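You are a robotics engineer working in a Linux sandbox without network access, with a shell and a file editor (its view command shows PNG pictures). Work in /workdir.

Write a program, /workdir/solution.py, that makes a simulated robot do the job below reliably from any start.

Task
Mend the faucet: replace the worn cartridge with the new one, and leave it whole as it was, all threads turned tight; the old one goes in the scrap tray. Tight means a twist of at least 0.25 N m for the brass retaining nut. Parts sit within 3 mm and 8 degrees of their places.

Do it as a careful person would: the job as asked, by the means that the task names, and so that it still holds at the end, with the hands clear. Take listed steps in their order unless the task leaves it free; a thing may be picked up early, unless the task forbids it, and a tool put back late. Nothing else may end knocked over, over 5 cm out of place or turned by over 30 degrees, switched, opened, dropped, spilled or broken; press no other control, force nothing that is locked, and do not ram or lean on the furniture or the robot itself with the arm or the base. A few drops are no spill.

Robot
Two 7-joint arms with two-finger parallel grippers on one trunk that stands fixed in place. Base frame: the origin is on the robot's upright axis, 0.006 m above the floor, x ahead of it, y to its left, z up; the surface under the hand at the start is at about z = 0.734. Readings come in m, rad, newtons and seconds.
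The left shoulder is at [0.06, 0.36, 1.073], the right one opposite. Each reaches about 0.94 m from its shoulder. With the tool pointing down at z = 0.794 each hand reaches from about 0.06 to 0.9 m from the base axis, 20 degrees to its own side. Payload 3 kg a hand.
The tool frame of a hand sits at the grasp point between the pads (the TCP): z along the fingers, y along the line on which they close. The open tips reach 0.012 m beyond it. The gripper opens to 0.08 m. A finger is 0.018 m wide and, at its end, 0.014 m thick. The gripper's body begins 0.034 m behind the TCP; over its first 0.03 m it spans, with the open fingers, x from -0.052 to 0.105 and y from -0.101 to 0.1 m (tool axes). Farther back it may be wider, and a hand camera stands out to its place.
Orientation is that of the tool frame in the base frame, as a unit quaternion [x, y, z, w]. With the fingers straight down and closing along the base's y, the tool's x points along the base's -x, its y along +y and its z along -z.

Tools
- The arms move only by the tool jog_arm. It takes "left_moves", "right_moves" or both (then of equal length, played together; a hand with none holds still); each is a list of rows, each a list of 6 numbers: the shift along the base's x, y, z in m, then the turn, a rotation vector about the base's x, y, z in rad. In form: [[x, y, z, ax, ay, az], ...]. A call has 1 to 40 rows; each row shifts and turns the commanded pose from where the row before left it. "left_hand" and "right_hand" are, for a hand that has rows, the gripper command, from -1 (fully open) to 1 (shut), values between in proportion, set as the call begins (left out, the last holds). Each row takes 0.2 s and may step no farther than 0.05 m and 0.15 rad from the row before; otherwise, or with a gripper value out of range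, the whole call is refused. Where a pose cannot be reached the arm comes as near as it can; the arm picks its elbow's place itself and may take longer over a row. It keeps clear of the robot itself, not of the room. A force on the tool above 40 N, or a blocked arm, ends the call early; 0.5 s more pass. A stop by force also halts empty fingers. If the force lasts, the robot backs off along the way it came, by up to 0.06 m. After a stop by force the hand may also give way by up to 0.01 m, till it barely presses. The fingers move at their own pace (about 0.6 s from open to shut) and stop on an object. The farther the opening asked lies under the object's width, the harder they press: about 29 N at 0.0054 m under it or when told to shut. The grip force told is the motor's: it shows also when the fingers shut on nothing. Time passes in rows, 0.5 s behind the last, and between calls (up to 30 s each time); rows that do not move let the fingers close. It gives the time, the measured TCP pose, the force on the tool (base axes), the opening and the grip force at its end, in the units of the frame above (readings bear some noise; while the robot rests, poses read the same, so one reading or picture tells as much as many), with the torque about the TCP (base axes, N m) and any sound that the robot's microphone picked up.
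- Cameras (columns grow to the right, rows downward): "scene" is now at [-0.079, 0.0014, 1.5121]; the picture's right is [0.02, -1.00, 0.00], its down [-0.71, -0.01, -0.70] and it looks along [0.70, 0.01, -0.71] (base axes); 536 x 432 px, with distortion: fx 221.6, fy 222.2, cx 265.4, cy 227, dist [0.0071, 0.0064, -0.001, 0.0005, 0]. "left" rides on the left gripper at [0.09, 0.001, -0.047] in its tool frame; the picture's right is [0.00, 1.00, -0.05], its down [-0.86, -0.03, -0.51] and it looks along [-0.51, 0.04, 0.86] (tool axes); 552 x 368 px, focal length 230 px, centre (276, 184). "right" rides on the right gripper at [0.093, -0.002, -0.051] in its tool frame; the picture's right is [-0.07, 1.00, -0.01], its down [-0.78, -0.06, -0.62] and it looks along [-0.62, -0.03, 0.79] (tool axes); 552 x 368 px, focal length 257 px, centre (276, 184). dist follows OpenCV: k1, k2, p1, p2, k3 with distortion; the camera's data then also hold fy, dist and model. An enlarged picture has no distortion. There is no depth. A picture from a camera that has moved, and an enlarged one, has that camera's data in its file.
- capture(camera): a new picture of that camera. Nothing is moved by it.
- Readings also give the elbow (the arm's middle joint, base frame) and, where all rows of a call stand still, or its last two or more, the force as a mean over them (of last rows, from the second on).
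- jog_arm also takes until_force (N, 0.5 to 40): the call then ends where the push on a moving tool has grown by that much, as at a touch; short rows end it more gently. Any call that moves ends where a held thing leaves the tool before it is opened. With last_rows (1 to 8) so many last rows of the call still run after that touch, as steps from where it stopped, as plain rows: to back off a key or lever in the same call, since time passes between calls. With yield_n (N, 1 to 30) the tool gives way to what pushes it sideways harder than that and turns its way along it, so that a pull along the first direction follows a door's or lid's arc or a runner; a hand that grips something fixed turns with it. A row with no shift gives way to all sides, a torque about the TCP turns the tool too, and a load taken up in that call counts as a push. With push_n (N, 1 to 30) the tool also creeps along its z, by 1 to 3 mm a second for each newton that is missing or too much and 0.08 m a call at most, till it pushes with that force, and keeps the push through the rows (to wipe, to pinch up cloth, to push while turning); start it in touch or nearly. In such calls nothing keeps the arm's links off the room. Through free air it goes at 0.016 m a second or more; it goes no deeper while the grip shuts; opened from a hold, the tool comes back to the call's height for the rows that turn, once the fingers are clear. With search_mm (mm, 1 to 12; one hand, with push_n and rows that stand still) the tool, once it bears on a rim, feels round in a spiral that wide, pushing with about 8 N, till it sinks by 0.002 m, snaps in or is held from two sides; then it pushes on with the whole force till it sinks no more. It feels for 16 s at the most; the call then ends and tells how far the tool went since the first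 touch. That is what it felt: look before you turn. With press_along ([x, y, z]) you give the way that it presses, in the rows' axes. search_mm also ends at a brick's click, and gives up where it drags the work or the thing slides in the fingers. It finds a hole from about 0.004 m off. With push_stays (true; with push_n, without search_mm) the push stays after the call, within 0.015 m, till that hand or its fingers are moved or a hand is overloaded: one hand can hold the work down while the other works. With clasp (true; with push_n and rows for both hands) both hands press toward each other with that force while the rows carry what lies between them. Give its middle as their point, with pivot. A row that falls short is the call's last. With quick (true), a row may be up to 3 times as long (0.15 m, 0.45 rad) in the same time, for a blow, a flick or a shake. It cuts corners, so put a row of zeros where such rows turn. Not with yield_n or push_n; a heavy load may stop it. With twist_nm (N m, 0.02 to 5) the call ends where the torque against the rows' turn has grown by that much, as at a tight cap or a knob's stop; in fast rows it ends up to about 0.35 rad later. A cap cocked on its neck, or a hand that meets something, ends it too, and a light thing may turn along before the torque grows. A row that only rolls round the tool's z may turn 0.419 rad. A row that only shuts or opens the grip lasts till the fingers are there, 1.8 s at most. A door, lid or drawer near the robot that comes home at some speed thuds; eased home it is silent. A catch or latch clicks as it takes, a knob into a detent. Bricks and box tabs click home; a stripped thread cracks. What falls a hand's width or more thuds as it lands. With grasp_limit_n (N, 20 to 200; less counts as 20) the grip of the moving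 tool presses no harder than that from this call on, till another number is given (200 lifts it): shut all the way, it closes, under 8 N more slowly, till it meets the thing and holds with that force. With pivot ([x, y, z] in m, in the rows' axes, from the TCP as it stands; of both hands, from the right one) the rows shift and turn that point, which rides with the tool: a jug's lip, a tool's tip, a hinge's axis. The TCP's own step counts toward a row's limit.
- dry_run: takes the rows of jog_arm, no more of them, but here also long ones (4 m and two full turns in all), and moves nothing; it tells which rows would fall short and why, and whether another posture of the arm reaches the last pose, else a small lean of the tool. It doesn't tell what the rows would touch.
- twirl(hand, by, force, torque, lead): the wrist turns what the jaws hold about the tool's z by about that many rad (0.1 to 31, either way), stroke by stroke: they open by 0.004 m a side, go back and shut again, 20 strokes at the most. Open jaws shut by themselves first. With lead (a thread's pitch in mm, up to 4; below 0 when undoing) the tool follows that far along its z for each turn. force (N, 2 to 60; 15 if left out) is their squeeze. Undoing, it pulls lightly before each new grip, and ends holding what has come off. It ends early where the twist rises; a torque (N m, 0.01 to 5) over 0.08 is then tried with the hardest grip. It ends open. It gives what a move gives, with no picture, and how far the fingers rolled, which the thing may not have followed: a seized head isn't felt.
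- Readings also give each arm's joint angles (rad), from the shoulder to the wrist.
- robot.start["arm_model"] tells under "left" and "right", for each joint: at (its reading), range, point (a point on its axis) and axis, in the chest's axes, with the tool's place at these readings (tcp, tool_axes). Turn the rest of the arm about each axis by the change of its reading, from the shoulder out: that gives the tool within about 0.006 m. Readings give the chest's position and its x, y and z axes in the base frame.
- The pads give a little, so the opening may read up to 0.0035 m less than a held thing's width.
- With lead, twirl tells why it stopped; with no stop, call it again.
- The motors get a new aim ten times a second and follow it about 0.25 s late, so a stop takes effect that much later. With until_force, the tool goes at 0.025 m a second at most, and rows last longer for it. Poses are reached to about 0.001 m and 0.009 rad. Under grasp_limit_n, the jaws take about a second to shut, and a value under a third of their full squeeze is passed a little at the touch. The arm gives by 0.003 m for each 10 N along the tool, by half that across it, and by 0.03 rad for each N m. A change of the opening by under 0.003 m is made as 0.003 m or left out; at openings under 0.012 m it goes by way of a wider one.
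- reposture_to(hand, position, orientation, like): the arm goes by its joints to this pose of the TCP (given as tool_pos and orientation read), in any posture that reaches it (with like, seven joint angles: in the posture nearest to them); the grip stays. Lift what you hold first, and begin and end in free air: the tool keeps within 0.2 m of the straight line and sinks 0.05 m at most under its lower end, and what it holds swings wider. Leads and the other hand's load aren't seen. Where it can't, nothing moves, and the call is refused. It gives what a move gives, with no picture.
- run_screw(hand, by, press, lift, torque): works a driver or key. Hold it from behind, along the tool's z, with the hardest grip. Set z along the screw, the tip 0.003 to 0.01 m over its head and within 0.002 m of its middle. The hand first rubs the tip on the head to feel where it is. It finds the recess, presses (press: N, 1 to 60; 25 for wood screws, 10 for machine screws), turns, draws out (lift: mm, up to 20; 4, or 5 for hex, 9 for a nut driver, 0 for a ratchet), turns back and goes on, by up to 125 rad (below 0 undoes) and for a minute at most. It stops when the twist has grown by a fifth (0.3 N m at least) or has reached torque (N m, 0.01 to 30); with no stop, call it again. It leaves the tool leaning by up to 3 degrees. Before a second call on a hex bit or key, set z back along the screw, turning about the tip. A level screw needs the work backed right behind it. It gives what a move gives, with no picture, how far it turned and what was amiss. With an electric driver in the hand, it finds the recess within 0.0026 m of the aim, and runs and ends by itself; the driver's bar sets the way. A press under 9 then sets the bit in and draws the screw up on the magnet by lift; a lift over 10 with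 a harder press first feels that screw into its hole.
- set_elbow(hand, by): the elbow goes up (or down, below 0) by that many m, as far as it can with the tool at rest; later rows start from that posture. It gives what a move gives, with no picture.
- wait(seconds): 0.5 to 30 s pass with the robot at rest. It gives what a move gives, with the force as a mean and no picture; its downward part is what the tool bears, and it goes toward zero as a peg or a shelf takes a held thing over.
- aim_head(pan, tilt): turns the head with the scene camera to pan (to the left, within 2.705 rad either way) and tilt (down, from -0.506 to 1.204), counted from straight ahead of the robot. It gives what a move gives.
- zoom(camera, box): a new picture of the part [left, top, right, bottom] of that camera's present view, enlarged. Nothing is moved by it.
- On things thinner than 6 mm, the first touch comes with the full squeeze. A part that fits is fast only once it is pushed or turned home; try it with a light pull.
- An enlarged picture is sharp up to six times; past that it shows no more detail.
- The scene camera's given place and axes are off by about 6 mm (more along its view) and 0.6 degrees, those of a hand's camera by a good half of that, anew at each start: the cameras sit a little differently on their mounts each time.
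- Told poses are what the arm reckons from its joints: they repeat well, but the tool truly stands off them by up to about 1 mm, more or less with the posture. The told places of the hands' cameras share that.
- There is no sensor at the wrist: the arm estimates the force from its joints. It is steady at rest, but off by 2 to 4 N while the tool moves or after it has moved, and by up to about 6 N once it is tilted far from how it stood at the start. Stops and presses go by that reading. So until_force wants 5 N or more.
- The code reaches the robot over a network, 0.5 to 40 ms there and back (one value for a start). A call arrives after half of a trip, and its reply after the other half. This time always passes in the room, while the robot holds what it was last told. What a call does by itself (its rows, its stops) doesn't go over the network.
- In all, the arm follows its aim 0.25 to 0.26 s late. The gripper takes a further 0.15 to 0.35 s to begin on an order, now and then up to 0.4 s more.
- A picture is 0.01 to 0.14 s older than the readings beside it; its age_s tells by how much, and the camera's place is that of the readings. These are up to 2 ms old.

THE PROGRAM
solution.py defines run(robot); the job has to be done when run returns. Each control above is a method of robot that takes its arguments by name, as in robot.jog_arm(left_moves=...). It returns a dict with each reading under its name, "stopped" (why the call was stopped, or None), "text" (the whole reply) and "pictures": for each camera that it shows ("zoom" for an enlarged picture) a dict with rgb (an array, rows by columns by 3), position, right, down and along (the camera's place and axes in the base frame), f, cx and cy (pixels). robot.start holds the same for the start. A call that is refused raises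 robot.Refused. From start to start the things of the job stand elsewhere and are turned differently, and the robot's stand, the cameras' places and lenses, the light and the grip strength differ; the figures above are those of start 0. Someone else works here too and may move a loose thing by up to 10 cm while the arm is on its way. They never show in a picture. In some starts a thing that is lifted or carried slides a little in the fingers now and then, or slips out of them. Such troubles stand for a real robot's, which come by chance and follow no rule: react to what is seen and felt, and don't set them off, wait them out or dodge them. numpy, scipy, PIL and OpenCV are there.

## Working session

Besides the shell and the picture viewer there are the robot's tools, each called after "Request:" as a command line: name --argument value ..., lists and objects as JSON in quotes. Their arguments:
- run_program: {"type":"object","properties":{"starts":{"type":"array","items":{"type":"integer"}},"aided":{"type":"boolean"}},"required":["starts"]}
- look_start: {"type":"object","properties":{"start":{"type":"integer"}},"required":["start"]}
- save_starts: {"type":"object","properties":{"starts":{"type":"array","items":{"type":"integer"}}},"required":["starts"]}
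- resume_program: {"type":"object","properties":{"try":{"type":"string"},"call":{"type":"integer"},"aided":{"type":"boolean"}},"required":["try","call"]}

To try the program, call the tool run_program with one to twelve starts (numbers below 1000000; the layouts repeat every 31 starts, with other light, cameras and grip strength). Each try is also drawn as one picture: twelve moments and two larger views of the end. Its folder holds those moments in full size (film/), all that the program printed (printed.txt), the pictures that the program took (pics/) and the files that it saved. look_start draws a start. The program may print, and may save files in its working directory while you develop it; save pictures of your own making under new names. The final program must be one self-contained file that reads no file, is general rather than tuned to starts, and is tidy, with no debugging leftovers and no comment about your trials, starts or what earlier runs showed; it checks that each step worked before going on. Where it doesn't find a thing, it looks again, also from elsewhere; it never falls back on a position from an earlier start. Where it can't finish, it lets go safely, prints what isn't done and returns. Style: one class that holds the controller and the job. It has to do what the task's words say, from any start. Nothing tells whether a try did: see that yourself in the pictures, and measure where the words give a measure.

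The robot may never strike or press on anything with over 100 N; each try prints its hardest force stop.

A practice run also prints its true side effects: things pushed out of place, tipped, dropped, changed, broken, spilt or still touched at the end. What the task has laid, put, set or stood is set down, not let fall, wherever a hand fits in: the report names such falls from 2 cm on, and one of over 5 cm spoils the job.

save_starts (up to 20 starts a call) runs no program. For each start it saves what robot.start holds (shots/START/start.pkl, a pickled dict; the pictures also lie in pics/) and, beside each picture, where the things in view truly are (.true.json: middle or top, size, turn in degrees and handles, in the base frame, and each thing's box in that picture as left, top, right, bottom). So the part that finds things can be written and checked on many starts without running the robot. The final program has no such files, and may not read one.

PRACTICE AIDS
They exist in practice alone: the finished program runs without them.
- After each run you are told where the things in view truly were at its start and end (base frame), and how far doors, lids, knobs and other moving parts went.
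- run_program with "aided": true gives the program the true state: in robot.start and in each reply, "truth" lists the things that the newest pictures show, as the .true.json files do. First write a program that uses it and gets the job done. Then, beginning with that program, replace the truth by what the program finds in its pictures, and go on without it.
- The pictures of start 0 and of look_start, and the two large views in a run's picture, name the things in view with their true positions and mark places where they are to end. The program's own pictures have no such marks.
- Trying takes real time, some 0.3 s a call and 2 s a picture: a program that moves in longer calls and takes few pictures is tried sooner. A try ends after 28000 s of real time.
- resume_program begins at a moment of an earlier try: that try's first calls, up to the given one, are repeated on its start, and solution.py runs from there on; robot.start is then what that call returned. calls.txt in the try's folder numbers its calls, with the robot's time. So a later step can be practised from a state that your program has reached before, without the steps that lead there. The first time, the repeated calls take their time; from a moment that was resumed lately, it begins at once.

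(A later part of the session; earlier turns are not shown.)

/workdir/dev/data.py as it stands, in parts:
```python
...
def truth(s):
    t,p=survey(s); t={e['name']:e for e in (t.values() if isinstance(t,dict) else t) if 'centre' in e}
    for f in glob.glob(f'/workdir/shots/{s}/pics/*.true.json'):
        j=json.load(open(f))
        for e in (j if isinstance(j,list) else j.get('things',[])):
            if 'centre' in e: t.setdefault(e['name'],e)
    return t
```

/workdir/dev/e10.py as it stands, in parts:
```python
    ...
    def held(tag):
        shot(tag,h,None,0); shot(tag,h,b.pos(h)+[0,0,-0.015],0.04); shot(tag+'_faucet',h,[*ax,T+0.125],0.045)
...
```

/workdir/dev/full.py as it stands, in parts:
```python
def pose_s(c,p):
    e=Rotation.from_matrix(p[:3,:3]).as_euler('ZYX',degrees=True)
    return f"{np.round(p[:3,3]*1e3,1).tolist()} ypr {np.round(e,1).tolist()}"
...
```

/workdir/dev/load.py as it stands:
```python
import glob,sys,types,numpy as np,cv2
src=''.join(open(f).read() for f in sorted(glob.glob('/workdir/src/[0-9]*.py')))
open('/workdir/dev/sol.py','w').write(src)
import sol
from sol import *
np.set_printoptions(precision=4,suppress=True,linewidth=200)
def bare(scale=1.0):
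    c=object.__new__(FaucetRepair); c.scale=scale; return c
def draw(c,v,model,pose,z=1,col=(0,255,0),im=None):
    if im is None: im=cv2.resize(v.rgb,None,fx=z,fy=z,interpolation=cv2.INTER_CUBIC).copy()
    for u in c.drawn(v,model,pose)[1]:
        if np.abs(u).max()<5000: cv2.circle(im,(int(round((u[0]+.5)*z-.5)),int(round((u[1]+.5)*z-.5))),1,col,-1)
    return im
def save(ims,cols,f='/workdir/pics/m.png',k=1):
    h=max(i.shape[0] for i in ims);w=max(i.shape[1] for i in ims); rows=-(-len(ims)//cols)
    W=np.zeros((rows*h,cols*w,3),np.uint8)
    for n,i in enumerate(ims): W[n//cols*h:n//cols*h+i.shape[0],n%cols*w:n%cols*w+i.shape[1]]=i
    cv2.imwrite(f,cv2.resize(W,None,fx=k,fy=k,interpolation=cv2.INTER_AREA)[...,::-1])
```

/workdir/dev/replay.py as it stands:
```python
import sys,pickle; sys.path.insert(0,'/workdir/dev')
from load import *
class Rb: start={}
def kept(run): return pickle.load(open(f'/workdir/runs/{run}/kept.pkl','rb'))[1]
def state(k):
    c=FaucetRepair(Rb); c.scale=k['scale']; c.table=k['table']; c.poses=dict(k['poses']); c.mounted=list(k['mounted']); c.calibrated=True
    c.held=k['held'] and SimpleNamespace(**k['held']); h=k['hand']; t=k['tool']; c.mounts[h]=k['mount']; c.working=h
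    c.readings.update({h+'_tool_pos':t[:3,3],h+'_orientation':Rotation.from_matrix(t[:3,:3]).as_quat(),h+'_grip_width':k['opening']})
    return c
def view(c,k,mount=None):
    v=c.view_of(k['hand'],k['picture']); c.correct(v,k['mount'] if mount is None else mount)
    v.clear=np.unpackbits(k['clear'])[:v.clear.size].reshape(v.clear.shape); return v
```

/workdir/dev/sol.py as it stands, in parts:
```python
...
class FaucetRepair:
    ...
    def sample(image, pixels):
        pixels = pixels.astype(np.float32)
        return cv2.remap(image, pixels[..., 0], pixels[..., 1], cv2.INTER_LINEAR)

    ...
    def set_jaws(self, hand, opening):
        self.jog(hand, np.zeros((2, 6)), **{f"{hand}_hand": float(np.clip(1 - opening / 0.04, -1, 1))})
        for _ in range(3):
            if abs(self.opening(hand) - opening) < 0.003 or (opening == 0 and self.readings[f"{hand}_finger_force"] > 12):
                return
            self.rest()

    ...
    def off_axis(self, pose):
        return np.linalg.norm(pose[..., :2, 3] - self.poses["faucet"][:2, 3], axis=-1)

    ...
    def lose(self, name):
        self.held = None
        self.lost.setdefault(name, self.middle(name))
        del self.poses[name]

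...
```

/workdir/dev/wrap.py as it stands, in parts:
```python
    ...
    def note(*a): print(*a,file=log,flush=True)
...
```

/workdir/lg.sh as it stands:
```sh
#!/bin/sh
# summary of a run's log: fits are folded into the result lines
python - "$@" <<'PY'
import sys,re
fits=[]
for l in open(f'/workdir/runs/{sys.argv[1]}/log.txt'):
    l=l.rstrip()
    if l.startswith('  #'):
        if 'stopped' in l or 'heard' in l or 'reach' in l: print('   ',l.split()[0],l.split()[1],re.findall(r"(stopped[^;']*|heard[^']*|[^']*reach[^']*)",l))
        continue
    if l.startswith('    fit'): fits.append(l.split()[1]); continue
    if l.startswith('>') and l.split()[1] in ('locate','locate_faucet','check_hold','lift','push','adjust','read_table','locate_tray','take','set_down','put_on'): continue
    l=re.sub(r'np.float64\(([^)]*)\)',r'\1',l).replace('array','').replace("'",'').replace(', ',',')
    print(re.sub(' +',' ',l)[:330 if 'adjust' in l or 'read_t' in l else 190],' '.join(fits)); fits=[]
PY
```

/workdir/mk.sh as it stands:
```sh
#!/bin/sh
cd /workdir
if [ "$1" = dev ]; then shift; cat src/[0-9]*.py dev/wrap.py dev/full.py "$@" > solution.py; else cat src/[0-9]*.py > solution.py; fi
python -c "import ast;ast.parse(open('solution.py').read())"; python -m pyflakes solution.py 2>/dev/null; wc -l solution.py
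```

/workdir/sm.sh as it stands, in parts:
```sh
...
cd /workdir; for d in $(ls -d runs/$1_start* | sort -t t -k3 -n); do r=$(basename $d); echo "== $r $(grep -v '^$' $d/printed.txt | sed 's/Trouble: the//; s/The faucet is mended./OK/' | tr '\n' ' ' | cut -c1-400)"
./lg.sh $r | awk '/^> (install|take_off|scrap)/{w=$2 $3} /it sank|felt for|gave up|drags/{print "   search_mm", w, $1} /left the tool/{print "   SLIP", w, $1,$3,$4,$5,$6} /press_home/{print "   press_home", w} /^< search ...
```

```bash
cd /workdir && cat src/50_handle.py src/60_job.py
```

```text
    # ------------------------------------------------------------------ choosing grasps

    def hold_for(self, name, turn=0.0, lean=0.0):
        """The tool's pose in the part's frame.  A part that is upside down is taken by its foot."""
        scaled, fixed = self.shape(name)["grip"] if abs(lean) < 95 * DEG else (2, 0)
        return self.frame((scaled * self.scale + fixed) * MM * UP, turn, lean) @ DOWN

    def jaws_for(self, name):
        return min(self.size(name, "width") + 0.022, 0.08)

    def reach_costs(self, hand, name, poses, holds):
        """Costs and poses of the tool, for each pose of the part, each hold, and each turn that its shape leaves free."""
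        turns = np.array([self.frame(yaw=turn) for turn in (TURNS[:1] if name == "lever" else TURNS)])
        tools = np.array(poses)[:, None, None] @ turns @ np.array(holds)[:, None]
        touched = [name] + (self.mounted + ["body"] if self.off_axis(poses[0]) < 0.02 else [])
        effort = self.effort(hand, tools.reshape(-1, 4, 4), self.jaws_for(name), touched)
        return effort.reshape(tools.shape[:3]) + 30 * tools[..., 2, 1] ** 2, tools

    def grasp_costs(self, hand, name, poses, goals):
        """As reach_costs, over all holds and with the cost of going on to a goal, directly or by way of the table."""
        leans = LEANS[np.abs(LEANS) < (max(self.shape(name)["pitches"]) + 1) * DEG]
        choices = np.array(list(itertools.product((0, np.pi) if name == "lever" else (0,), leans)))
        holds = [self.hold_for(name, *choice) for choice in choices]
        onward = np.minimum(self.reach_costs(hand, name, goals, holds)[0].min((0, 2)), 9)
        costs, tools = self.reach_costs(hand, name, poses, holds)
        return costs + (onward + 0.15 * choices[:, 0] + 12 * choices[:, 1] ** 2)[:, None], tools

    @staticmethod
    def cheapest(costs, choices):
        if not np.isfinite(costs.min(initial=np.inf)):
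            raise RuntimeError("the hand has no room or no reach there")
        return choices[np.unravel_index(costs.argmin(), costs.shape)]

    def spots(self, name, pitch):
        """Poses in which the part would rest on bare table, with costs for being cramped, far off or near the edge."""
        points = self.grid_at(0.0)[::7, ::7]
        gap = np.minimum(self.bare[::7, ::7], self.distance(points, self.obstacles(), flat=True))
        gap -= self.size(name, "sight")[2]
        away = np.linalg.norm(points - self.poses["faucet"][:3, 3], axis=2)
        costs = 5 * away + (np.maximum(0.045 - gap, 0) / 0.02) ** 2 + 30 * np.maximum(0.49 - points[..., 0], 0)
        free = (gap > 0.012) & (away < 0.52)
        if not free.any():
            raise RuntimeError("there is no bare table near the faucet")
        rests = self.rests(name, [pitch])[::8]
        poses = [self.shifted(rest, point) for point in points[free] for rest in rests]
        return np.repeat(costs[free], len(rests)), np.array(poses)

    def scrap_places(self):
        """Poses in which a cartridge would stand in the scrap tray, the middle one first."""
        pose, half = self.tray
        return [self.frame((*self.placed(pose, (half - 0.038) * (x, y, 0))[:2], self.table + TRAY_FLOOR))
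                for x, y in itertools.product((0, 1, -1), repeat=2)]

    # ------------------------------------------------------------------ taking and setting down

    def approach(self, hand, name, tool):
        self.travel(hand, self.over(hand, tool, HOVER))
        self.set_jaws(hand, self.jaws_for(name))
        self.lower(hand, tool)

    def grip(self, hand, name):
        self.set_jaws(hand, 0)
        if abs(self.opening(hand) - self.size(name, "width")) > 0.003:
            raise RuntimeError(f"the fingers did not close on the {name}")

    def clear_of_faucet(self, pose):
        """How far a part has to rise from that pose to be clear of the faucet's head."""
        top = max(self.poses[name][2, 3] + self.size(name, "boxes")[..., 2].max() for name in self.mounted + ["body"])
        return top - pose[2, 3] + 0.025

    def lift(self, hand, name):
        self.held = SimpleNamespace(name=name, hand=hand, width=self.opening(hand),
                                    hold=np.linalg.inv(self.poses[name]) @ self.tool(hand))
        if name in self.mounted:
            self.mounted.remove(name)
        self.rise(hand, self.clear_of_faucet(self.poses[name]) if self.off_axis(self.poses[name]) < 0.02 else 0.04)

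    def take(self, name, goals):
        """Take the part from wherever it is, with the hand and the hold that suit the goals best."""
        if name in self.lost:
            self.search(name)
        if name == "nut" and name in self.mounted:
            return self.unscrew()
        hand = min(SIDES, key=lambda hand: self.grasp_costs(hand, name, [self.poses[name]], goals)[0].min()
                   + 0.3 * (hand != self.working))
        self.locate(hand, name)
        self.approach(hand, name, self.cheapest(*self.grasp_costs(hand, name, [self.poses[name]], goals)))
        self.grip(hand, name)
        return self.lift(hand, name)

    def fetch(self, name, goals):
        """Get the part into a hold that reaches a goal; if need be, it is set down and taken anew."""
        for _ in range(3):
            if not self.held:
                self.take(name, goals)
            if np.isfinite(self.reach_costs(self.held.hand, name, goals, [self.held.hold])[0].min()):
                return
            self.set_aside(goals)
        raise RuntimeError(f"no hand can bring the {name} to its place")

    def carry_over(self, goals, height):
        """Bring the held part that high over the first goal or an easier one; returns the tool's pose for the goal."""
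        held = self.held
        costs, tools = self.reach_costs(held.hand, held.name, goals, [held.hold])
        costs[1:] += 0.7
        tool = self.cheapest(costs, tools)
        goal = tool @ np.linalg.inv(held.hold)
        self.travel(held.hand, self.over(held.hand, tool, height))
        self.check_hold()
        costs, tools = self.reach_costs(held.hand, held.name, [goal], [held.hold])
        tool = self.cheapest(costs[..., :1], tools)
        self.glide(held.hand, self.over(held.hand, tool, height), 0.01)
        return tool

    def let_go(self, hand, name):
        self.relax(hand)
        self.held = None
        self.set_jaws(hand, self.jaws_for(name))

    def set_down(self, goals, height):
        hand, name = self.held.hand, self.held.name
        self.lower(hand, self.shifted(self.carry_over(goals, height), 0.004 * UP))
        if not self.push(hand, LIGHT, 0.014):
            raise RuntimeError(f"the {name} found nothing to stand on")
        self.let_go(hand, name)
        self.rise(hand, 0.05)

    def set_aside(self, goals):
        """Set the held part down, as upright as the hold allows, where it is easy to bring on to the goals."""
        held = self.held
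        for pitch in self.shape(held.name)["pitches"]:
            costs, spots = self.spots(held.name, pitch)
            costs += self.reach_costs(held.hand, held.name, spots, [held.hold])[0].min((1, 2))
            if np.isfinite(costs.min()):
                break
        best = np.argsort(costs)[:80]
        later = np.min([self.grasp_costs(hand, held.name, spots[best], goals)[0] for hand in SIDES], (0, 2, 3))
        self.set_down([self.cheapest(costs[best] + np.minimum(later, 99), spots[best])], 0.035)

    # ------------------------------------------------------------------ the nut

    def strokes(self, hand, way):
        """Grip the nut by its flats again and again; each time, tell how far the wrist can turn it that way."""
        for count in range(10):
            nut = self.poses["nut"] = self.frame(self.poses["nut"][:3, 3], self.heading(self.poses["nut"][:3, 0]))
            costs, tools = (part[0, 0] for part in self.reach_costs(hand, "nut", [nut], [self.hold_for("nut")]))
            order = np.argsort(way * self.posture(hand, tools).turn)
            runs = [list(run) for able, run in itertools.groupby(order, lambda index: costs[index] < 9) if able]
            run = max(runs, key=len, default=[])[:10]
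            if len(run) < 3:
                raise RuntimeError("the hand has no room to turn the nut")
            if count:
                self.glide(hand, tools[run[0]])
                self.rest()
                self.settle(hand, tools[run[0]])
            else:
                self.approach(hand, "nut", tools[run[0]])
            self.grip(hand, "nut")
            yield (len(run) - 1) * 30 * DEG
            self.let_go(hand, "nut")

    def turn_nut(self, hand, angle, step, **options):
        """Turn the gripped nut, following its thread; returns how far it went."""
        before = self.tool(hand)
        self.nudge(hand, PITCH * angle / (2 * np.pi) * UP, angle, int(abs(angle) / step) + 1, **options)
        after = self.tool(hand)
        turned = angle / 2 + self.wrapped(self.heading(after[:3, 0]) - self.heading(before[:3, 0]) - angle / 2)
        self.poses["nut"] = self.poses["nut"] @ self.frame((after[2, 3] - before[2, 3]) * UP, turned)
        return turned

    def unscrew(self):
        """Undo the nut and lift it off.  Pressing down keeps the faucet from turning while the nut is tight."""
        hand = self.nearest_hand(self.middle("nut"))
        self.locate(hand, "nut")
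        for count, stroke in enumerate(self.strokes(hand, 1)):
            if count == 0:
                self.push(hand, STEADYING, 0.002)
                stroke -= self.turn_nut(hand, 15 * DEG, 2.5 * DEG)
                self.relax(hand)
            self.turn_nut(hand, stroke, 8 * DEG)
            height = self.tool(hand)[2, 3]
            self.nudge(hand, 0.004 * UP, rows=2)
            risen = self.tool(hand)[2, 3] - height
            if risen > 0.0028:
                self.poses["nut"] = self.shifted(self.poses["nut"], risen * UP)
                return self.lift(hand, "nut")
            self.nudge(hand, -0.004 * UP)
        raise RuntimeError("the nut did not come off its thread")

    def tighten(self):
        """Screw the nut down until it is tight.  Pressing down keeps the faucet from turning along."""
        hand = self.nearest_hand(self.middle("nut"))
        if hand != self.working or self.failures:
            self.locate(hand, "nut")
        for stroke in self.strokes(hand, -1):
            for _ in range(8):
                self.push(hand, STEADYING, 0.004)
                stroke += self.turn_nut(hand, -min(stroke, 140 * DEG), 4 * DEG, twist_nm=0.35)
                if self.readings["stopped"] or self.twist(hand) > 0.35:
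                    if self.draw_tight(hand) > TIGHT:
                        return self.rise(hand, HOVER)
                    self.grip(hand, "nut")
                elif stroke < 3 * DEG:
                    break
        raise RuntimeError("the nut did not get tight")

    def draw_tight(self, hand):
        """Turn on by single degrees and let go; returns the twist that the nut took, as its drop on letting go."""
        self.push(hand, STEADYING, 0.002)
        twists = [0.0]
        while len(twists) < 10 and min(twists[-2:]) < TIGHT + 0.1:
            self.turn_nut(hand, -DEG, 2 * DEG)
            twists.append(self.twist(hand))
        self.let_go(hand, "nut")
        return twists[-1] - self.twist(hand)

    # ------------------------------------------------------------------ putting parts on

    def height_over_seat(self, name):
        return self.poses[name][2, 3] - self.seat(name)[2, 3]

    def put_on(self):
        """Bring the held part down onto the faucet and, but for the nut, press it home."""
        hand, name = self.held.hand, self.held.name
        self.locate_faucet(hand)
        entry, resists = self.size(name, "entry"), self.size(name, "resists")
        tool = self.carry_over([self.seat(name)], self.clear_of_faucet(self.seat(name)))
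        self.lower(hand, self.shifted(tool, (entry + 0.003) * UP))
        self.push(hand, LIGHT, entry + 0.006)
        if self.height_over_seat(name) > resists + 0.002:
            self.relax(hand)
            self.jog(hand, np.zeros((3, 6)), push_n=8, search_mm=4, press_along=[0, 0, -1])
            self.push(hand, LIGHT, entry)
        if self.height_over_seat(name) > resists + 0.004:
            raise RuntimeError(f"the {name} does not go onto the faucet")
        if name != "nut" and "snap" not in self.sounds:
            self.push(hand, FIRM, self.height_over_seat(name) + 0.004)
        self.let_go(hand, name)
        self.rise(hand, HOVER)
        if "tips" in self.shape(name) and "snap" not in self.sounds:
            self.press_home(hand, name)

    def press_home(self, hand, name):
        """Press on the top of a part with the fingertips."""
        opening, top = self.size(name, "tips")
        holds = [self.frame((top + 0.012) * UP, turn) @ DOWN for turn in TURNS]
        tool = self.cheapest(*self.reach_costs(hand, name, [self.seat(name)], holds))
        self.travel(hand, self.over(hand, tool, 0.05))
        self.set_jaws(hand, opening)
        self.lower(hand, self.shifted(tool, 0.008 * UP))
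        self.push(hand, FIRM, 0.012)
        self.relax(hand)
        self.rise(hand, 0.05)

    def check_seated(self, name, play=0.002):
        self.locate(self.working, name)
        pose, seat = self.poses[name], self.seat(name)
        turn = self.wrapped(self.heading(pose[:3, 0]) - self.heading(seat[:3, 0])) * (name == "lever")
        if self.height_over_seat(name) > play or self.off_axis(pose) > 0.004 or max(self.tilt(pose), abs(turn)) > 5 * DEG:
            raise RuntimeError(f"the {name} does not sit in its place")

    # ------------------------------------------------------------------ the job

    def prepare(self):
        views = self.survey()
        self.calibrate()
        for view in views:
            self.correct(view, self.mounts[view.hand])
        self.read_table(views)

    def take_off(self, name):
        if not self.held:
            self.take(name, [self.seat(name)])
        self.set_aside([self.seat(name)])

    def in_tray(self, name):
        pose, half = self.tray
        return np.all(np.abs(self.placed(np.linalg.inv(pose), self.middle(name))) < half + (-0.012, -0.012, 0.03))

    def scrap(self, name):
        if name in self.lost:
            self.search(name)
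        if self.held or not self.in_tray(name):
            self.fetch(name, self.scrap_places())
            self.locate_tray(self.held.hand)
            self.set_down(self.scrap_places(), 0.06)
        self.locate(self.working, name)
        self.locate_tray(self.working)
        if not self.in_tray(name):
            raise RuntimeError(f"the {name} is not in the scrap tray")

    def install(self, name):
        if name not in self.mounted:
            self.fetch(name, [self.seat(name)])
            self.put_on()
            self.check_seated(name, 0.008 if name == "nut" else 0.002)
            self.mounted.append(name)
        if name == "nut":
            self.tighten()
            self.check_seated(name)

    def withdraw(self):
        if self.held:
            self.set_aside([self.seat(self.held.name)])
        if self.working:
            self.park(self.working)

    def recover(self):
        """Free the working hand and lift it clear."""
        hand = self.working
        if hand and self.tool(hand)[2, 3] < self.table + 0.23:
            self.relax(hand)
            if not self.held and self.opening(hand) > 0.003:
                self.set_jaws(hand, min(self.opening(hand) + 0.016, 0.08))
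            self.rise(hand, HOVER)

    def attempt(self, step):
        """Do a step, again and again if it fails; returns whether it got done."""
        for self.failures in range(ATTEMPTS):
            try:
                if self.failures:
                    self.recover()
                step()
                return True
            except RuntimeError as trouble:
                print(f"Trouble: {trouble}.")
        return False

    def run(self):
        steps = [("find the things", self.prepare)]
        steps += [(f"take off the {name}", partial(self.take_off, name)) for name in ("lever", "dome", "nut")]
        steps += [("scrap the worn cartridge", partial(self.scrap, "worn cartridge"))]
        steps += [(f"fit the {name}", partial(self.install, name)) for name in ("new cartridge", "nut", "dome", "lever")]
        while steps and self.attempt(steps[0][1]):
            steps.pop(0)
        if steps:
            self.attempt(self.recover)
        self.attempt(self.withdraw)
        print(f"Not done: {', '.join(title for title, _ in steps)}." if steps else "The faucet is mended.")


def run(robot):
    FaucetRepair(robot).run()
```

```bash
cd /workdir && sed -n 266,310p src/30_motion.py; sed -n 1,45p src/40_find.py
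```

```text
    def travel(self, hand, goal):
        """Take the lowest way to the goal that keeps clear of everything; the other hand makes room first."""
        if self.working not in (None, hand):
            self.park(self.working)
        self.working = hand
        start = self.tool(hand)
        needed = min(0.025, *self.room(hand, np.array([start, goal]), self.opening(hand), swivel=35 * DEG)) - 0.004
        for corners in self.routes(hand, start, goal):
            poses = np.vstack([self.between(hand, *leg, 0.012) for leg in itertools.pairwise([start] + corners)])
            gone = np.linalg.norm(poses[:, :3, 3] - start[:3, 3], axis=1)
            room = self.room(hand, poses, self.opening(hand), swivel=35 * DEG)
            if np.all(room >= np.maximum(needed, np.minimum(needed + 0.2 * gone, 0.004))):
                for corner in corners:
                    self.glide(hand, corner, 0.025 if self.held else 0.04)
                    self.raise_elbow(hand)
                self.rest()
                return
        raise RuntimeError(f"there is no free way for the {hand} hand")

    def raise_elbow(self, hand):
        """Bring the elbow back up if it has swung aside."""
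        arm, elbow = self.posture(hand, self.tool(hand)[None]), np.array(self.readings[f"{hand}_elbow"])
        line = self.unit(arm.wrist[0] - self.shoulder(hand))
        now, best = (self.unit(np.cross(line, point - self.shoulder(hand))) for point in (elbow, arm.elbow[0]))
        if now @ best < np.cos(22 * DEG) and arm.elbow[0, 2] - elbow[2] > 0.008:
            self.call("set_elbow", hand=hand, by=float(arm.elbow[0, 2] - elbow[2]))

    def park(self, hand):
        self.travel(hand, self.frame((0.45, 0.52 * SIDES[hand], self.table + 0.42)) @ DOWN)
        self.working = None

    def viewpoint(self, hand, point, offset, turn, sway=0.0):
        """A pose that has the point at the offset in the tool's axes, leaning or standing back only if it must."""
        outward = self.heading(point - self.shoulder(hand))
        choices = np.array(list(itertools.product(np.arange(0, 61, 10) * DEG, (0, 0.03, 0.06, 0.1, 0.16, 0.24))))
        wrist = self.frame(yaw=turn - SIDES[hand] * np.pi / 4) @ DOWN
        tools = np.array([self.frame(point, outward, -lean, sway) @ wrist @ self.frame(-np.array(offset) - back * UP)
                          for lean, back in choices])
        return self.cheapest(self.effort(hand, tools, self.opening(hand)) + choices @ [3, 15], tools)

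    def from_both_sides(self, hand, point, x, z, turn=0.0, aside=0.065):
        """Stop in turn at two places that have the point at x and z of the tool's axes, once to either side."""
        for y in (aside, -aside):
            self.travel(hand, self.viewpoint(hand, point, (x, y, z), turn))
            yield

    # ------------------------------------------------------------------ the table from above

    def grid_at(self, height):
        return np.dstack([GRID, np.full(GRID.shape[:2], self.table + height)])

    def from_above(self, views, height):
        """For each view, its colours less the table's on the grid at that height, and which cells it shows."""
        plain = (np.abs(GRID - [0.64, 0]) < [0.28, 0.5]).all(2)
        if self.bare is not None:
            plain = (self.bare > 0.02) & (np.abs(GRID - [0.68, 0]) < [0.32, 0.55]).all(2)
        maps, shown = [], []
        for view in views:
            pixels = np.clip(self.project(view, self.grid_at(height)), -10, 5000)
            colours = cv2.medianBlur(self.sample(self.colours(view), pixels), 3)
            shown.append(view.clear[self.cells(view, pixels)] > 0)
            maps.append(colours - np.median(colours[shown[-1] & plain], 0) if (shown[-1] & plain).any() else 0 * colours)
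        return np.array(maps), np.array(shown)

    @staticmethod
    def agreed(marks, shown, share):
        """The cells that are marked in that share of the views that show them, and in two at least."""
        return ((marks & shown).sum(0) >= np.maximum(share * shown.sum(0), 2)).astype(np.uint8)

    def patches(self, mask, height):
        """A box on the table round each patch of the grid."""
        boxes = []
        for contour in cv2.findContours(mask, cv2.RETR_LIST, cv2.CHAIN_APPROX_SIMPLE)[0]:
            if cv2.contourArea(contour, oriented=True) < 0:
                centre, sides, angle = cv2.minAreaRect(contour)
                pose = self.frame((*(GRID[0, 0] + CELL * np.array(centre)), self.table + height / 2), angle * DEG)
                boxes.append((pose, np.array([*(CELL * (np.array(sides) + 1)), height]) / 2))
        return boxes

    def find_tray(self, views):
        """The scrap tray is the red thing of a tray's size."""
        colours, shown = self.from_above(views, 0.034)
        red = self.agreed(colours[..., 1] > 0.2, shown, 0.65)
        red = cv2.morphologyEx(red, cv2.MORPH_CLOSE, np.ones((9, 9), np.uint8))
        trays = [box for box in self.patches(red, 0.038)
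                 if 0.058 < box[1][:2].max() < 0.09 and 0.044 < box[1][:2].min() < 0.072]
        if trays:
            self.tray = min(trays, key=lambda box: self.off_axis(box[0]))
        return bool(trays)
```

```bash
cd /workdir && cat dev/wrap.py dev/full.py dev/drop.py dev/ed.py; cat dev/mock.py
```

```text
import pickle, traceback, time
def wrapped_run(robot, job):
    """dev: logs every call to log.txt, keeps pictures and truth, pads the output"""
    np.set_printoptions(precision=4,suppress=True,linewidth=220)
    c=FaucetRepair(robot); c.truth={}; c.kept=[]; c.n=0; log=open('log.txt','w'); c.logf=log
    def note(*a): print(*a,file=log,flush=True)
    c.note=note
    for t in robot.start.get('truth') or []:
        if 'centre' in t: c.truth[t['name']]=t
    class R:
        Refused=robot.Refused; start=robot.start
        def __getattr__(s,control):
            def f(**k):
                c.n+=1
                r=getattr(robot,control)(**k)
                for t in r.get('truth') or []:
                    if 'centre' in t: c.truth[t['name']]=t
                h=k.get('hand') or k.get('camera') or ('left' if 'left_moves' in k else 'right' if 'right_moves' in k else c.working or 'left')
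                if 'time_s' in r:
                    rows=k.get(h+'_moves'); o={a:b for a,b in k.items() if not a.endswith('_moves')}
                    extra=[l for l in r['text'].split('\n') if l and not l.startswith(('left_','right_','chest','head ','time_s'))]
                    note(f"  #{c.n} {r['time_s']} {control} {h[0]}",(len(rows),np.round(np.sum(rows,0)*[1e3,1e3,1e3,57.3,57.3,57.3],1).tolist()) if rows else '',o or '','->',r[h+'_tool_pos'],'F',r[h+'_wrist_force'],'M',r[h+'_torque'],'w',r[h+'_grip_width'],r[h+'_finger_force'],'q7',r[h+'_joint angles'][6],extra or '')
                else: note(f"  #{c.n} {control}",k)
                return r
            return f
    c.robot=R()
    try: job(c)
    except BaseException: note(traceback.format_exc()); print('CRASH',traceback.format_exc()[-600:])
    note('cpu',time.process_time())
    pickle.dump((c.truth,c.kept),open('kept.pkl','wb'))
    print('\n'*3000)

def pose_s(c,p):
    e=Rotation.from_matrix(p[:3,:3]).as_euler('ZYX',degrees=True)
    return f"{np.round(p[:3,3]*1e3,1).tolist()} ypr {np.round(e,1).tolist()}"
TN={'lever':'faucet lever','dome':'dome cover','nut':'retaining nut'}
def trace(c):
    import builtins, warnings; warnings.simplefilter('ignore')
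    globals()['print']=lambda *a,**k:(builtins.print(*a,**k), 'file' in k or not str(a[0]).strip() or c.note('!!',*a))
    def wrap(n,after=None):
        f=getattr(c,n)
        def g(*a,**k):
            c.note('>',n,[x for x in a if isinstance(x,(str,float,int))],c.readings['time_s']); t=time.process_time()
            r=f(*a,**k)
            if after: c.note('<',n,after(r,*a),f'cpu {time.process_time()-t:.1f}')
            return r
        setattr(c,n,g)
    def tr(name):
        t=[v for k,v in c.truth.items() if name in k]
        return (t[0]['centre'],t[0]['yaw'],t[0]['tilt'],t[0]['foot_top_z']) if t else ''
    for n in 'take_off scrap install withdraw recover take set_aside set_down put_on press_home unscrew tighten draw_tight'.split(): wrap(n)
    wrap('locate',lambda r,h,n:(n,pose_s(c,c.poses[n]),'over seat',round(c.height_over_seat(n)*1e3,1),round(float(c.off_axis(c.poses[n]))*1e3,1),tr(n)))
    wrap('search',lambda r,n:(n,pose_s(c,c.poses[n]),tr(n)))
    wrap('locate_faucet',lambda r,h:(pose_s(c,c.poses['faucet']),tr('kitchen')))
    wrap('locate_tray',lambda r,h:(pose_s(c,c.tray[0]),c.tray[1],tr('scrap')))
    wrap('check_hold',lambda r:(c.held.name,pose_s(c,np.linalg.inv(c.held.hold@DOWN))))
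    wrap('lift',lambda r,h,n:(n,pose_s(c,np.linalg.inv(c.held.hold@DOWN)),c.held.width,round(float(c.size(n,'width')),4)))
    wrap('push',lambda r,h,*a:(r,c.strain*1e3,c.force(h),c.sounds,c.held and round(c.height_over_seat(c.held.name)*1e3,1),c.held and round((c.poses[c.held.name][2,3]-c.table)*1e3,1)))
    wrap('read_table',lambda r,v:(r,{k:pose_s(c,c.poses[k]) for k in ('faucet','leaflet','new cartridge') if k in c.poses},c.tray and (pose_s(c,c.tray[0]),c.tray[1])))
    wrap('adjust',lambda r,s:({h:np.round(np.array(m)*1e3,2).tolist() for h,m in r.items()},{h:np.round(m*1e3,1).tolist() for h,m in c.mounts.items()},c.scale,pose_s(c,c.poses['faucet'])))
    of=c.fit
    def fit(*a,**k):
        r=of(*a,**k); c.note('    fit',round(r[1],2),pose_s(c,r[0])); return r
    c.fit=fit
    for n in ('zoom','capture'):
        def mk(n,f):
            def g(hand,*a):
                v=f(hand,*a)
                c.kept.append(dict(n=c.n,kind=n,hand=hand,args=a,picture=v.picture,clear=np.packbits(v.clear),tool=c.tool(hand),mount=c.mounts[hand].copy(),scale=c.scale,table=c.table,
                    poses=dict(c.poses),mounted=list(c.mounted),held=c.held and dict(vars(c.held)),truth=dict(c.truth),opening=c.opening(hand),by=traceback.extract_stack()[-2].name))
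                return v
            return g
        setattr(c,n,mk(n,getattr(c,n)))
def job(c):
    trace(c); tweak(c); c.run()
def tweak(c): pass
def run(robot): wrapped_run(robot,job)


def tweak(c):
    """dev: opens the jaws at a random row of some carries, as a stand-in for a slip"""
    import random
    rnd=random.Random(); og=c.jog; st=dict(todo=None,count={})
    ol=c.lift
    def lift(h,n):
        st['todo']=None; r=ol(h,n)
        if st['count'].get(n,0)<DROPS.get(n,0): st['todo']=rnd.uniform(0.03,0.25)
        return r
    c.lift=lift
    def jog(h,rows,**o):
        rows=np.asarray(rows,float)
        if c.held and st['todo'] is not None and not o:
            d=np.cumsum(np.linalg.norm(rows[:,:2],axis=1))
            if d[-1]>st['todo']:
                k=int(np.searchsorted(d,st['todo']))+1; st['todo']=None; n=c.held.name; st['count'][n]=st['count'].get(n,0)+1
                og(h,rows[:k]); c.note('!! DROP',n,pose_s(c,c.poses[n]),'height',round(c.poses[n][2,3]-c.table,3),'off',round(float(c.off_axis(c.poses[n])),3))
                w=c.held.width; c.lose(n); og(h,[rows[k-1]*[1,1,0,0,0,0]*0.6]*3,**{h+'_hand':float(1-(w+0.012)/0.04)}); c.set_jaws(h,0)
                raise RuntimeError(f'the {n} DROP')
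            st['todo']-=d[-1]
        return og(h,rows,**o)
    c.jog=jog
    osr=c.search
    def search(n):
        try: return osr(n)
        except RuntimeError: c.note('!! TRUTH',n,[(v['centre'],v['yaw'],v['tilt'],v['foot_top_z']) for k,v in c.truth.items() if n in k]); raise
    c.search=search
DROPS={'lever':0,'dome':1,'nut':1,'worn cartridge':1,'new cartridge':1}
def sub(p,a,b):
    p='/workdir/src/'+p; s=open(p).read(); assert s.count(a)==1,(p,a,s.count(a)); open(p,'w').write(s.replace(a,b))
def method(p,name,new):
    """replace a whole method"""
    import re
    p='/workdir/src/'+p; s=open(p).read(); a=s.index(f'    def {name}(')
    m=re.search(r'\n\n+(?=    (def |@|# ---)|def )',s[a:]); b=a+m.start()+1 if m else len(s)
    open(p,'w').write(s[:a]+new.strip('\n')+'\n'+s[b:])
import sys,pickle,copy,time; sys.path.insert(0,'/workdir/dev')
from load import *
from multiprocessing import Pool
W=pickle.load(open('/workdir/dev/worlds.pkl','rb'))
class Rb:
    class Refused(Exception): pass
    def __init__(s):
        s.t={h:FaucetRepair.frame((0.45,0.52*SIDES[h],1.16))@DOWN for h in SIDES}; s.w={h:0.08 for h in SIDES}; s.c=None; s.time=0; s.start=s.read(); s.span=0
    def read(s):
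        r=dict(text='',stopped=None)
        for h in SIDES:
            r.update({h+'_tool_pos':s.t[h][:3,3].copy(),h+'_orientation':Rotation.from_matrix(s.t[h][:3,:3]).as_quat(),h+'_grip_width':s.w[h],h+'_finger_force':29,h+'_wrist_force':[0,0,0],h+'_torque':[0,0,0]})
        return r
    def wait(s,**k): return s.read()
    def jog_arm(s,**k):
        h='left' if 'left_moves' in k else 'right'
        assert 1<=len(k[h+'_moves'])<=40
        for row in np.array(k[h+'_moves']):
            assert np.linalg.norm(row[:3])<=0.05 and np.linalg.norm(row[3:])<=0.15,row
            t=s.t[h]; t0=s.c.posture(h,t[None]).turn[0]; t[:3,3]+=row[:3]; t[:3,:3]=Rotation.from_rotvec(row[3:]).as_matrix()@t[:3,:3]
            a=s.c.posture(h,t[None]); s.span=max(s.span,a.span[0])
            if a.span[0]>0.719 or abs(a.turn[0])>2.89 or abs(a.turn[0]-t0)>1 or a.bend[0]>0.985: s.c.out.append(f'LIMIT {a.span[0]:.3f} {a.turn[0]:.2f} {a.bend[0]:.2f}')
        s.time+=0.5+0.2*len(k[h+'_moves'])
        if h+'_hand' in k: s.w[h]=0.04*(1-k[h+'_hand'])
        return s.read()
class M(FaucetRepair):
    def prepare(s): pass
    def raise_elbow(s,h): pass
    def locate(s,h,n):
        for _ in s.close_up(h,n): s.far=max(s.far,np.linalg.norm(s.tool(h)[:3,3]-s.middle(n)))
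    def locate_faucet(s,h): s.locate(h,'body')
    def capture(s,*a): pass
    def find_tray(s,v): return True
    def check_hold(s): pass
    def check_seated(s,n,p=0): s.locate(s.working,n)
    def grip(s,h,n):
        s.robot.w[h]=float(s.size(n,'width')); s.readings.update(s.robot.read())
    def lift(s,h,n):
        s.out.append(f"{n.split()[0]}:{h[0]}{s.tilt(s.tool(h)@DOWN)/DEG:.0f}"); super().lift(h,n)
    def push(s,h,f,d):
        if s.held:
            n=s.held.name; s.nudge(h,-UP*(s.height_over_seat(n) if s.off_axis(s.poses[n])<0.01 else 0.004)); s.sounds=['snap']
        return True
    def set_down(s,g,h):
        if len(g)==1: s.out.append(f'->{g[0][0,3]:.2f},{g[0][1,3]:.2f}')
        super().set_down(g,h)
    def unscrew(s):
        h=s.nearest_hand(s.middle('nut')); s.locate(h,'nut')
        for k,st in enumerate(s.strokes(h,1)):
            s.turn_nut(h,st,8*DEG)
            if k: s.out.append(f'stroke {st/DEG:.0f}'); return s.lift(h,'nut')
    def tighten(s): pass
    def install(s,n):
        if s.flip and n not in s.flipped and n in FLIP:
            s.flipped.add(n); g=s.flip; p=g.choice(FLIP[n]); r=s.rests(n,[p]); r=r[g.integers(len(r))]
            s.poses[n]=s.shifted(r,[*s.middle(n)[:2],s.table]); s.out.append(f'[{p}]')
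        super().install(n)
    def scrap(s,n):
        super().scrap(n)
        if s.flip: s.out=[]
FLIP={'new cartridge':[90],'nut':[90,180],'dome':[90,180]}
def one(arg):
    L,seed=arg; r=Rb(); c=M(r); r.c=c; c.out=[]; c.far=0; c.working=None
    for k,v in copy.deepcopy(W[L]).items(): setattr(c,k,v)
    c.flip=seed>=10 and np.random.default_rng(seed*100+L); c.flipped=set()
    if 0<seed<10:
        g=np.random.default_rng(seed*100+L)
        for _ in range(100):
            what=['new cartridge','tray'][seed%2]; a=g.uniform(0,7); d=g.uniform(0.05,0.1)*np.array([np.cos(a),np.sin(a),0])
            p=c.shifted(c.tray[0] if what=='tray' else c.poses[what],d)
            if c.distance(p[:3,3],c.obstacles([what]),flat=True)>(0.08 if what=='tray' else 0.03): break
        if what=='tray': c.tray=(p,c.tray[1])
        else: c.poses[what]=p
        c.out.append(f'{what[:4]}@{p[0,3]:.2f},{p[1,3]:.2f}')
    sol.print=lambda x:c.out.append(x) if x not in c.out else None
    t=time.process_time(); c.run()
    return f"{L}/{seed} "+' '.join(c.out).replace('The faucet is mended.','OK')[:330]+f" t{r.time:.0f} cpu{time.process_time()-t:.0f} span{r.span:.3f} far{c.far:.2f}"
if __name__=='__main__':
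    seeds=[int(a) for a in sys.argv[1].split(',')]; Ls=[int(a) for a in sys.argv[2:]] or range(16)
    for o in Pool(2).imap(one,[(L,s) for s in seeds for L in Ls]): print(o)
```

```bash
cd /workdir && sed -i 's|/press_home/{|/!! (DROP\|TRUTH)/{print "  ", substr($0,1,170)} /press_home/{|' sm.sh && cat sm.sh && (OMP_NUM_THREADS=1 timeout 550 python dev/mock.py 0 | cut -c1-220)
```

```text
#!/bin/sh
# one-glance summary of all starts of a run
cd /workdir; for d in $(ls -d runs/$1_start* | sort -t t -k3 -n); do r=$(basename $d); echo "== $r $(grep -v '^$' $d/printed.txt | sed 's/Trouble: the//; s/The faucet is mended./OK/' | tr '\n' ' ' | cut -c1-400)"
./lg.sh $r | awk '/^> (install|take_off|scrap)/{w=$2 $3} /it sank|felt for|gave up|drags/{print "   search_mm", w, $1} /left the tool/{print "   SLIP", w, $1,$3,$4,$5,$6} /!! (DROP|TRUTH)/{print "  ", substr($0,1,170)} /press_home/{print "   press_home", w} /^< search/{print "  ", substr($0,1,170)} /above 40|blocked|force on the tool|crack|thud/{print "  ", w, substr($0,1,120)}'; done
0/0 lever:r0 ->0.46,-0.00 dome:r0 ->0.56,-0.20 stroke 270 nut:r0 ->0.51,-0.08 worn:l0 new:r0 nut:r0 dome:r0 lever:r0 OK t250 cpu2 span0.680 far0.17
1/0 lever:l0 ->0.69,0.25 dome:l0 ->0.82,0.25 stroke 270 nut:r0 ->0.82,-0.28 worn:r0 new:l10 nut:r0 dome:l0 lever:l0 OK t262 cpu2 span0.698 far0.17
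2/0 lever:r0 ->0.52,-0.08 dome:r0 ->0.51,0.06 stroke 270 nut:r0 ->0.70,-0.34 worn:l0 new:r0 nut:r0 dome:r0 lever:r0 OK t251 cpu2 span0.692 far0.17
3/0 lever:r0 ->0.52,-0.03 dome:r0 ->0.73,-0.25 stroke 270 nut:r0 ->0.51,-0.11 worn:r0 new:r0 nut:r0 dome:r0 lever:r0 OK t236 cpu2 span0.699 far0.16
4/0 lever:r0 ->0.75,-0.34 dome:r0 ->0.68,-0.17 stroke 270 nut:l0 ->0.73,0.14 worn:l0 new:r0 nut:l0 dome:r0 lever:r0 OK t266 cpu2 span0.654 far0.17
5/0 lever:l0 ->0.60,0.47 dome:l0 ->0.82,0.25 stroke 270 nut:l0 ->0.73,0.48 worn:r10 new:l0 nut:l0 dome:l0 lever:l0 OK t253 cpu2 span0.703 far0.17
6/0 lever:r0 ->0.55,-0.20 dome:r0 ->0.48,0.28 stroke 270 nut:l0 ->0.70,0.14 worn:l0 new:r0 nut:l0 dome:r0 lever:r0 OK t263 cpu2 span0.695 far0.17
7/0 lever:l0 ->0.69,0.31 dome:l0 ->0.73,0.39 stroke 270 nut:l0 ->0.70,0.20 worn:r10 new:l10 nut:l0 dome:l0 lever:l0 OK t252 cpu2 span0.699 far0.17
8/0 lever:r0 ->0.49,-0.08 dome:r0 ->0.73,-0.34 stroke 270 nut:r0 ->0.48,0.06 worn:r0 new:r0 nut:r0 dome:r0 lever:r0 OK t241 cpu2 span0.700 far0.17
9/0 lever:r0 ->0.49,0.11 dome:r0 ->0.51,-0.14 stroke 270 nut:r0 ->0.73,-0.14 worn:l0 new:r0 nut:r0 dome:r0 lever:r0 OK t248 cpu2 span0.687 far0.17
10/0 lever:l0 ->0.69,0.36 dome:l0 ->0.76,0.45 stroke 270 nut:l0 ->0.73,0.25 worn:r20 new:l0 nut:l0 dome:l0 lever:l0 OK t253 cpu2 span0.697 far0.17
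11/0 lever:l0 ->0.60,0.50 dome:l0 ->0.79,0.53 stroke 270 nut:l0 ->0.68,0.56 worn:r40 new:l0 nut:l0 dome:l0 lever:l0 OK t251 cpu2 span0.709 far0.17
12/0 lever:r0 ->0.54,-0.50 dome:r0 ->0.59,-0.28 stroke 270 nut:r0 ->0.56,-0.39 worn:r0 new:l20 nut:r0 dome:r0 lever:r0 OK t257 cpu2 span0.696 far0.17
13/0 lever:l0 ->0.60,0.34 dome:l0 ->0.68,0.20 stroke 270 nut:l0 ->0.82,0.17 worn:r0 new:l0 nut:l0 dome:l0 lever:l0 OK t248 cpu2 span0.697 far0.17
14/0 lever:r0 ->0.55,-0.22 dome:r0 ->0.73,0.03 stroke 270 nut:r0 ->0.51,0.17 worn:l0 new:r0 nut:r0 dome:r0 lever:r0 OK t264 cpu2 span0.694 far0.17
15/0 lever:l0 ->0.63,0.42 dome:l0 ->0.70,0.53 stroke 270 nut:l0 ->0.59,0.50 worn:r20 new:l0 nut:l0 dome:l0 lever:l0 OK t255 cpu2 span0.709 far0.17
```

```bash
cd /workdir && cat > dev/drop.py <<'EOF'


def tweak(c):
    """dev: opens the jaws at a random row of some carries, as a stand-in for a slip"""
    import random
    rnd=random.Random(); og=c.jog; st=dict(todo=None,count={})
    DROPS={n:1 for n in rnd.sample(['dome','nut','worn cartridge','new cartridge'],2)}
    ol=c.lift
    def lift(h,n):
        st['todo']=None; r=ol(h,n)
        if st['count'].get(n,0)<DROPS.get(n,0) or (n=='lever' and 'new cartridge' in c.mounted and n not in st['count']): st['todo']=rnd.uniform(0.03,0.22)
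        return r
    c.lift=lift
    def jog(h,rows,**o):
        rows=np.asarray(rows,float)
        if c.held and st['todo'] is not None and not o:
            d=np.cumsum(np.linalg.norm(rows[:,:2],axis=1))
            if d[-1]>st['todo']:
                k=int(np.searchsorted(d,st['todo']))+1; st['todo']=None; n=c.held.name; st['count'][n]=st['count'].get(n,0)+1
                og(h,rows[:k]); c.note('!! DROP',n,pose_s(c,c.poses[n]),'height',round(c.poses[n][2,3]-c.table,3),'off',round(float(c.off_axis(c.poses[n])),3))
                w=c.held.width; c.lose(n); og(h,[rows[k-1]*[1,1,0,0,0,0]*0.6]*3,**{h+'_hand':float(1-(w+0.012)/0.04)}); c.set_jaws(h,0)
                raise RuntimeError(f'the {n} DROP')
            st['todo']-=d[-1]
        return og(h,rows,**o)
    c.jog=jog
    osr=c.search
    def search(n):
        try: return osr(n)
        except RuntimeError: c.note('!! TRUTH',n,[(v['centre'],v['yaw'],v['tilt'],v['foot_top_z']) for k,v in c.truth.items() if n in k]); raise
    c.search=search
ATTEMPTS=5
EOF
./mk.sh dev dev/drop.py; (OMP_NUM_THREADS=1 nohup python dev/t4.py '02[1-6]_*' > /tmp/t4.out 2>&1 &)
```

```text
1461 solution.py
```

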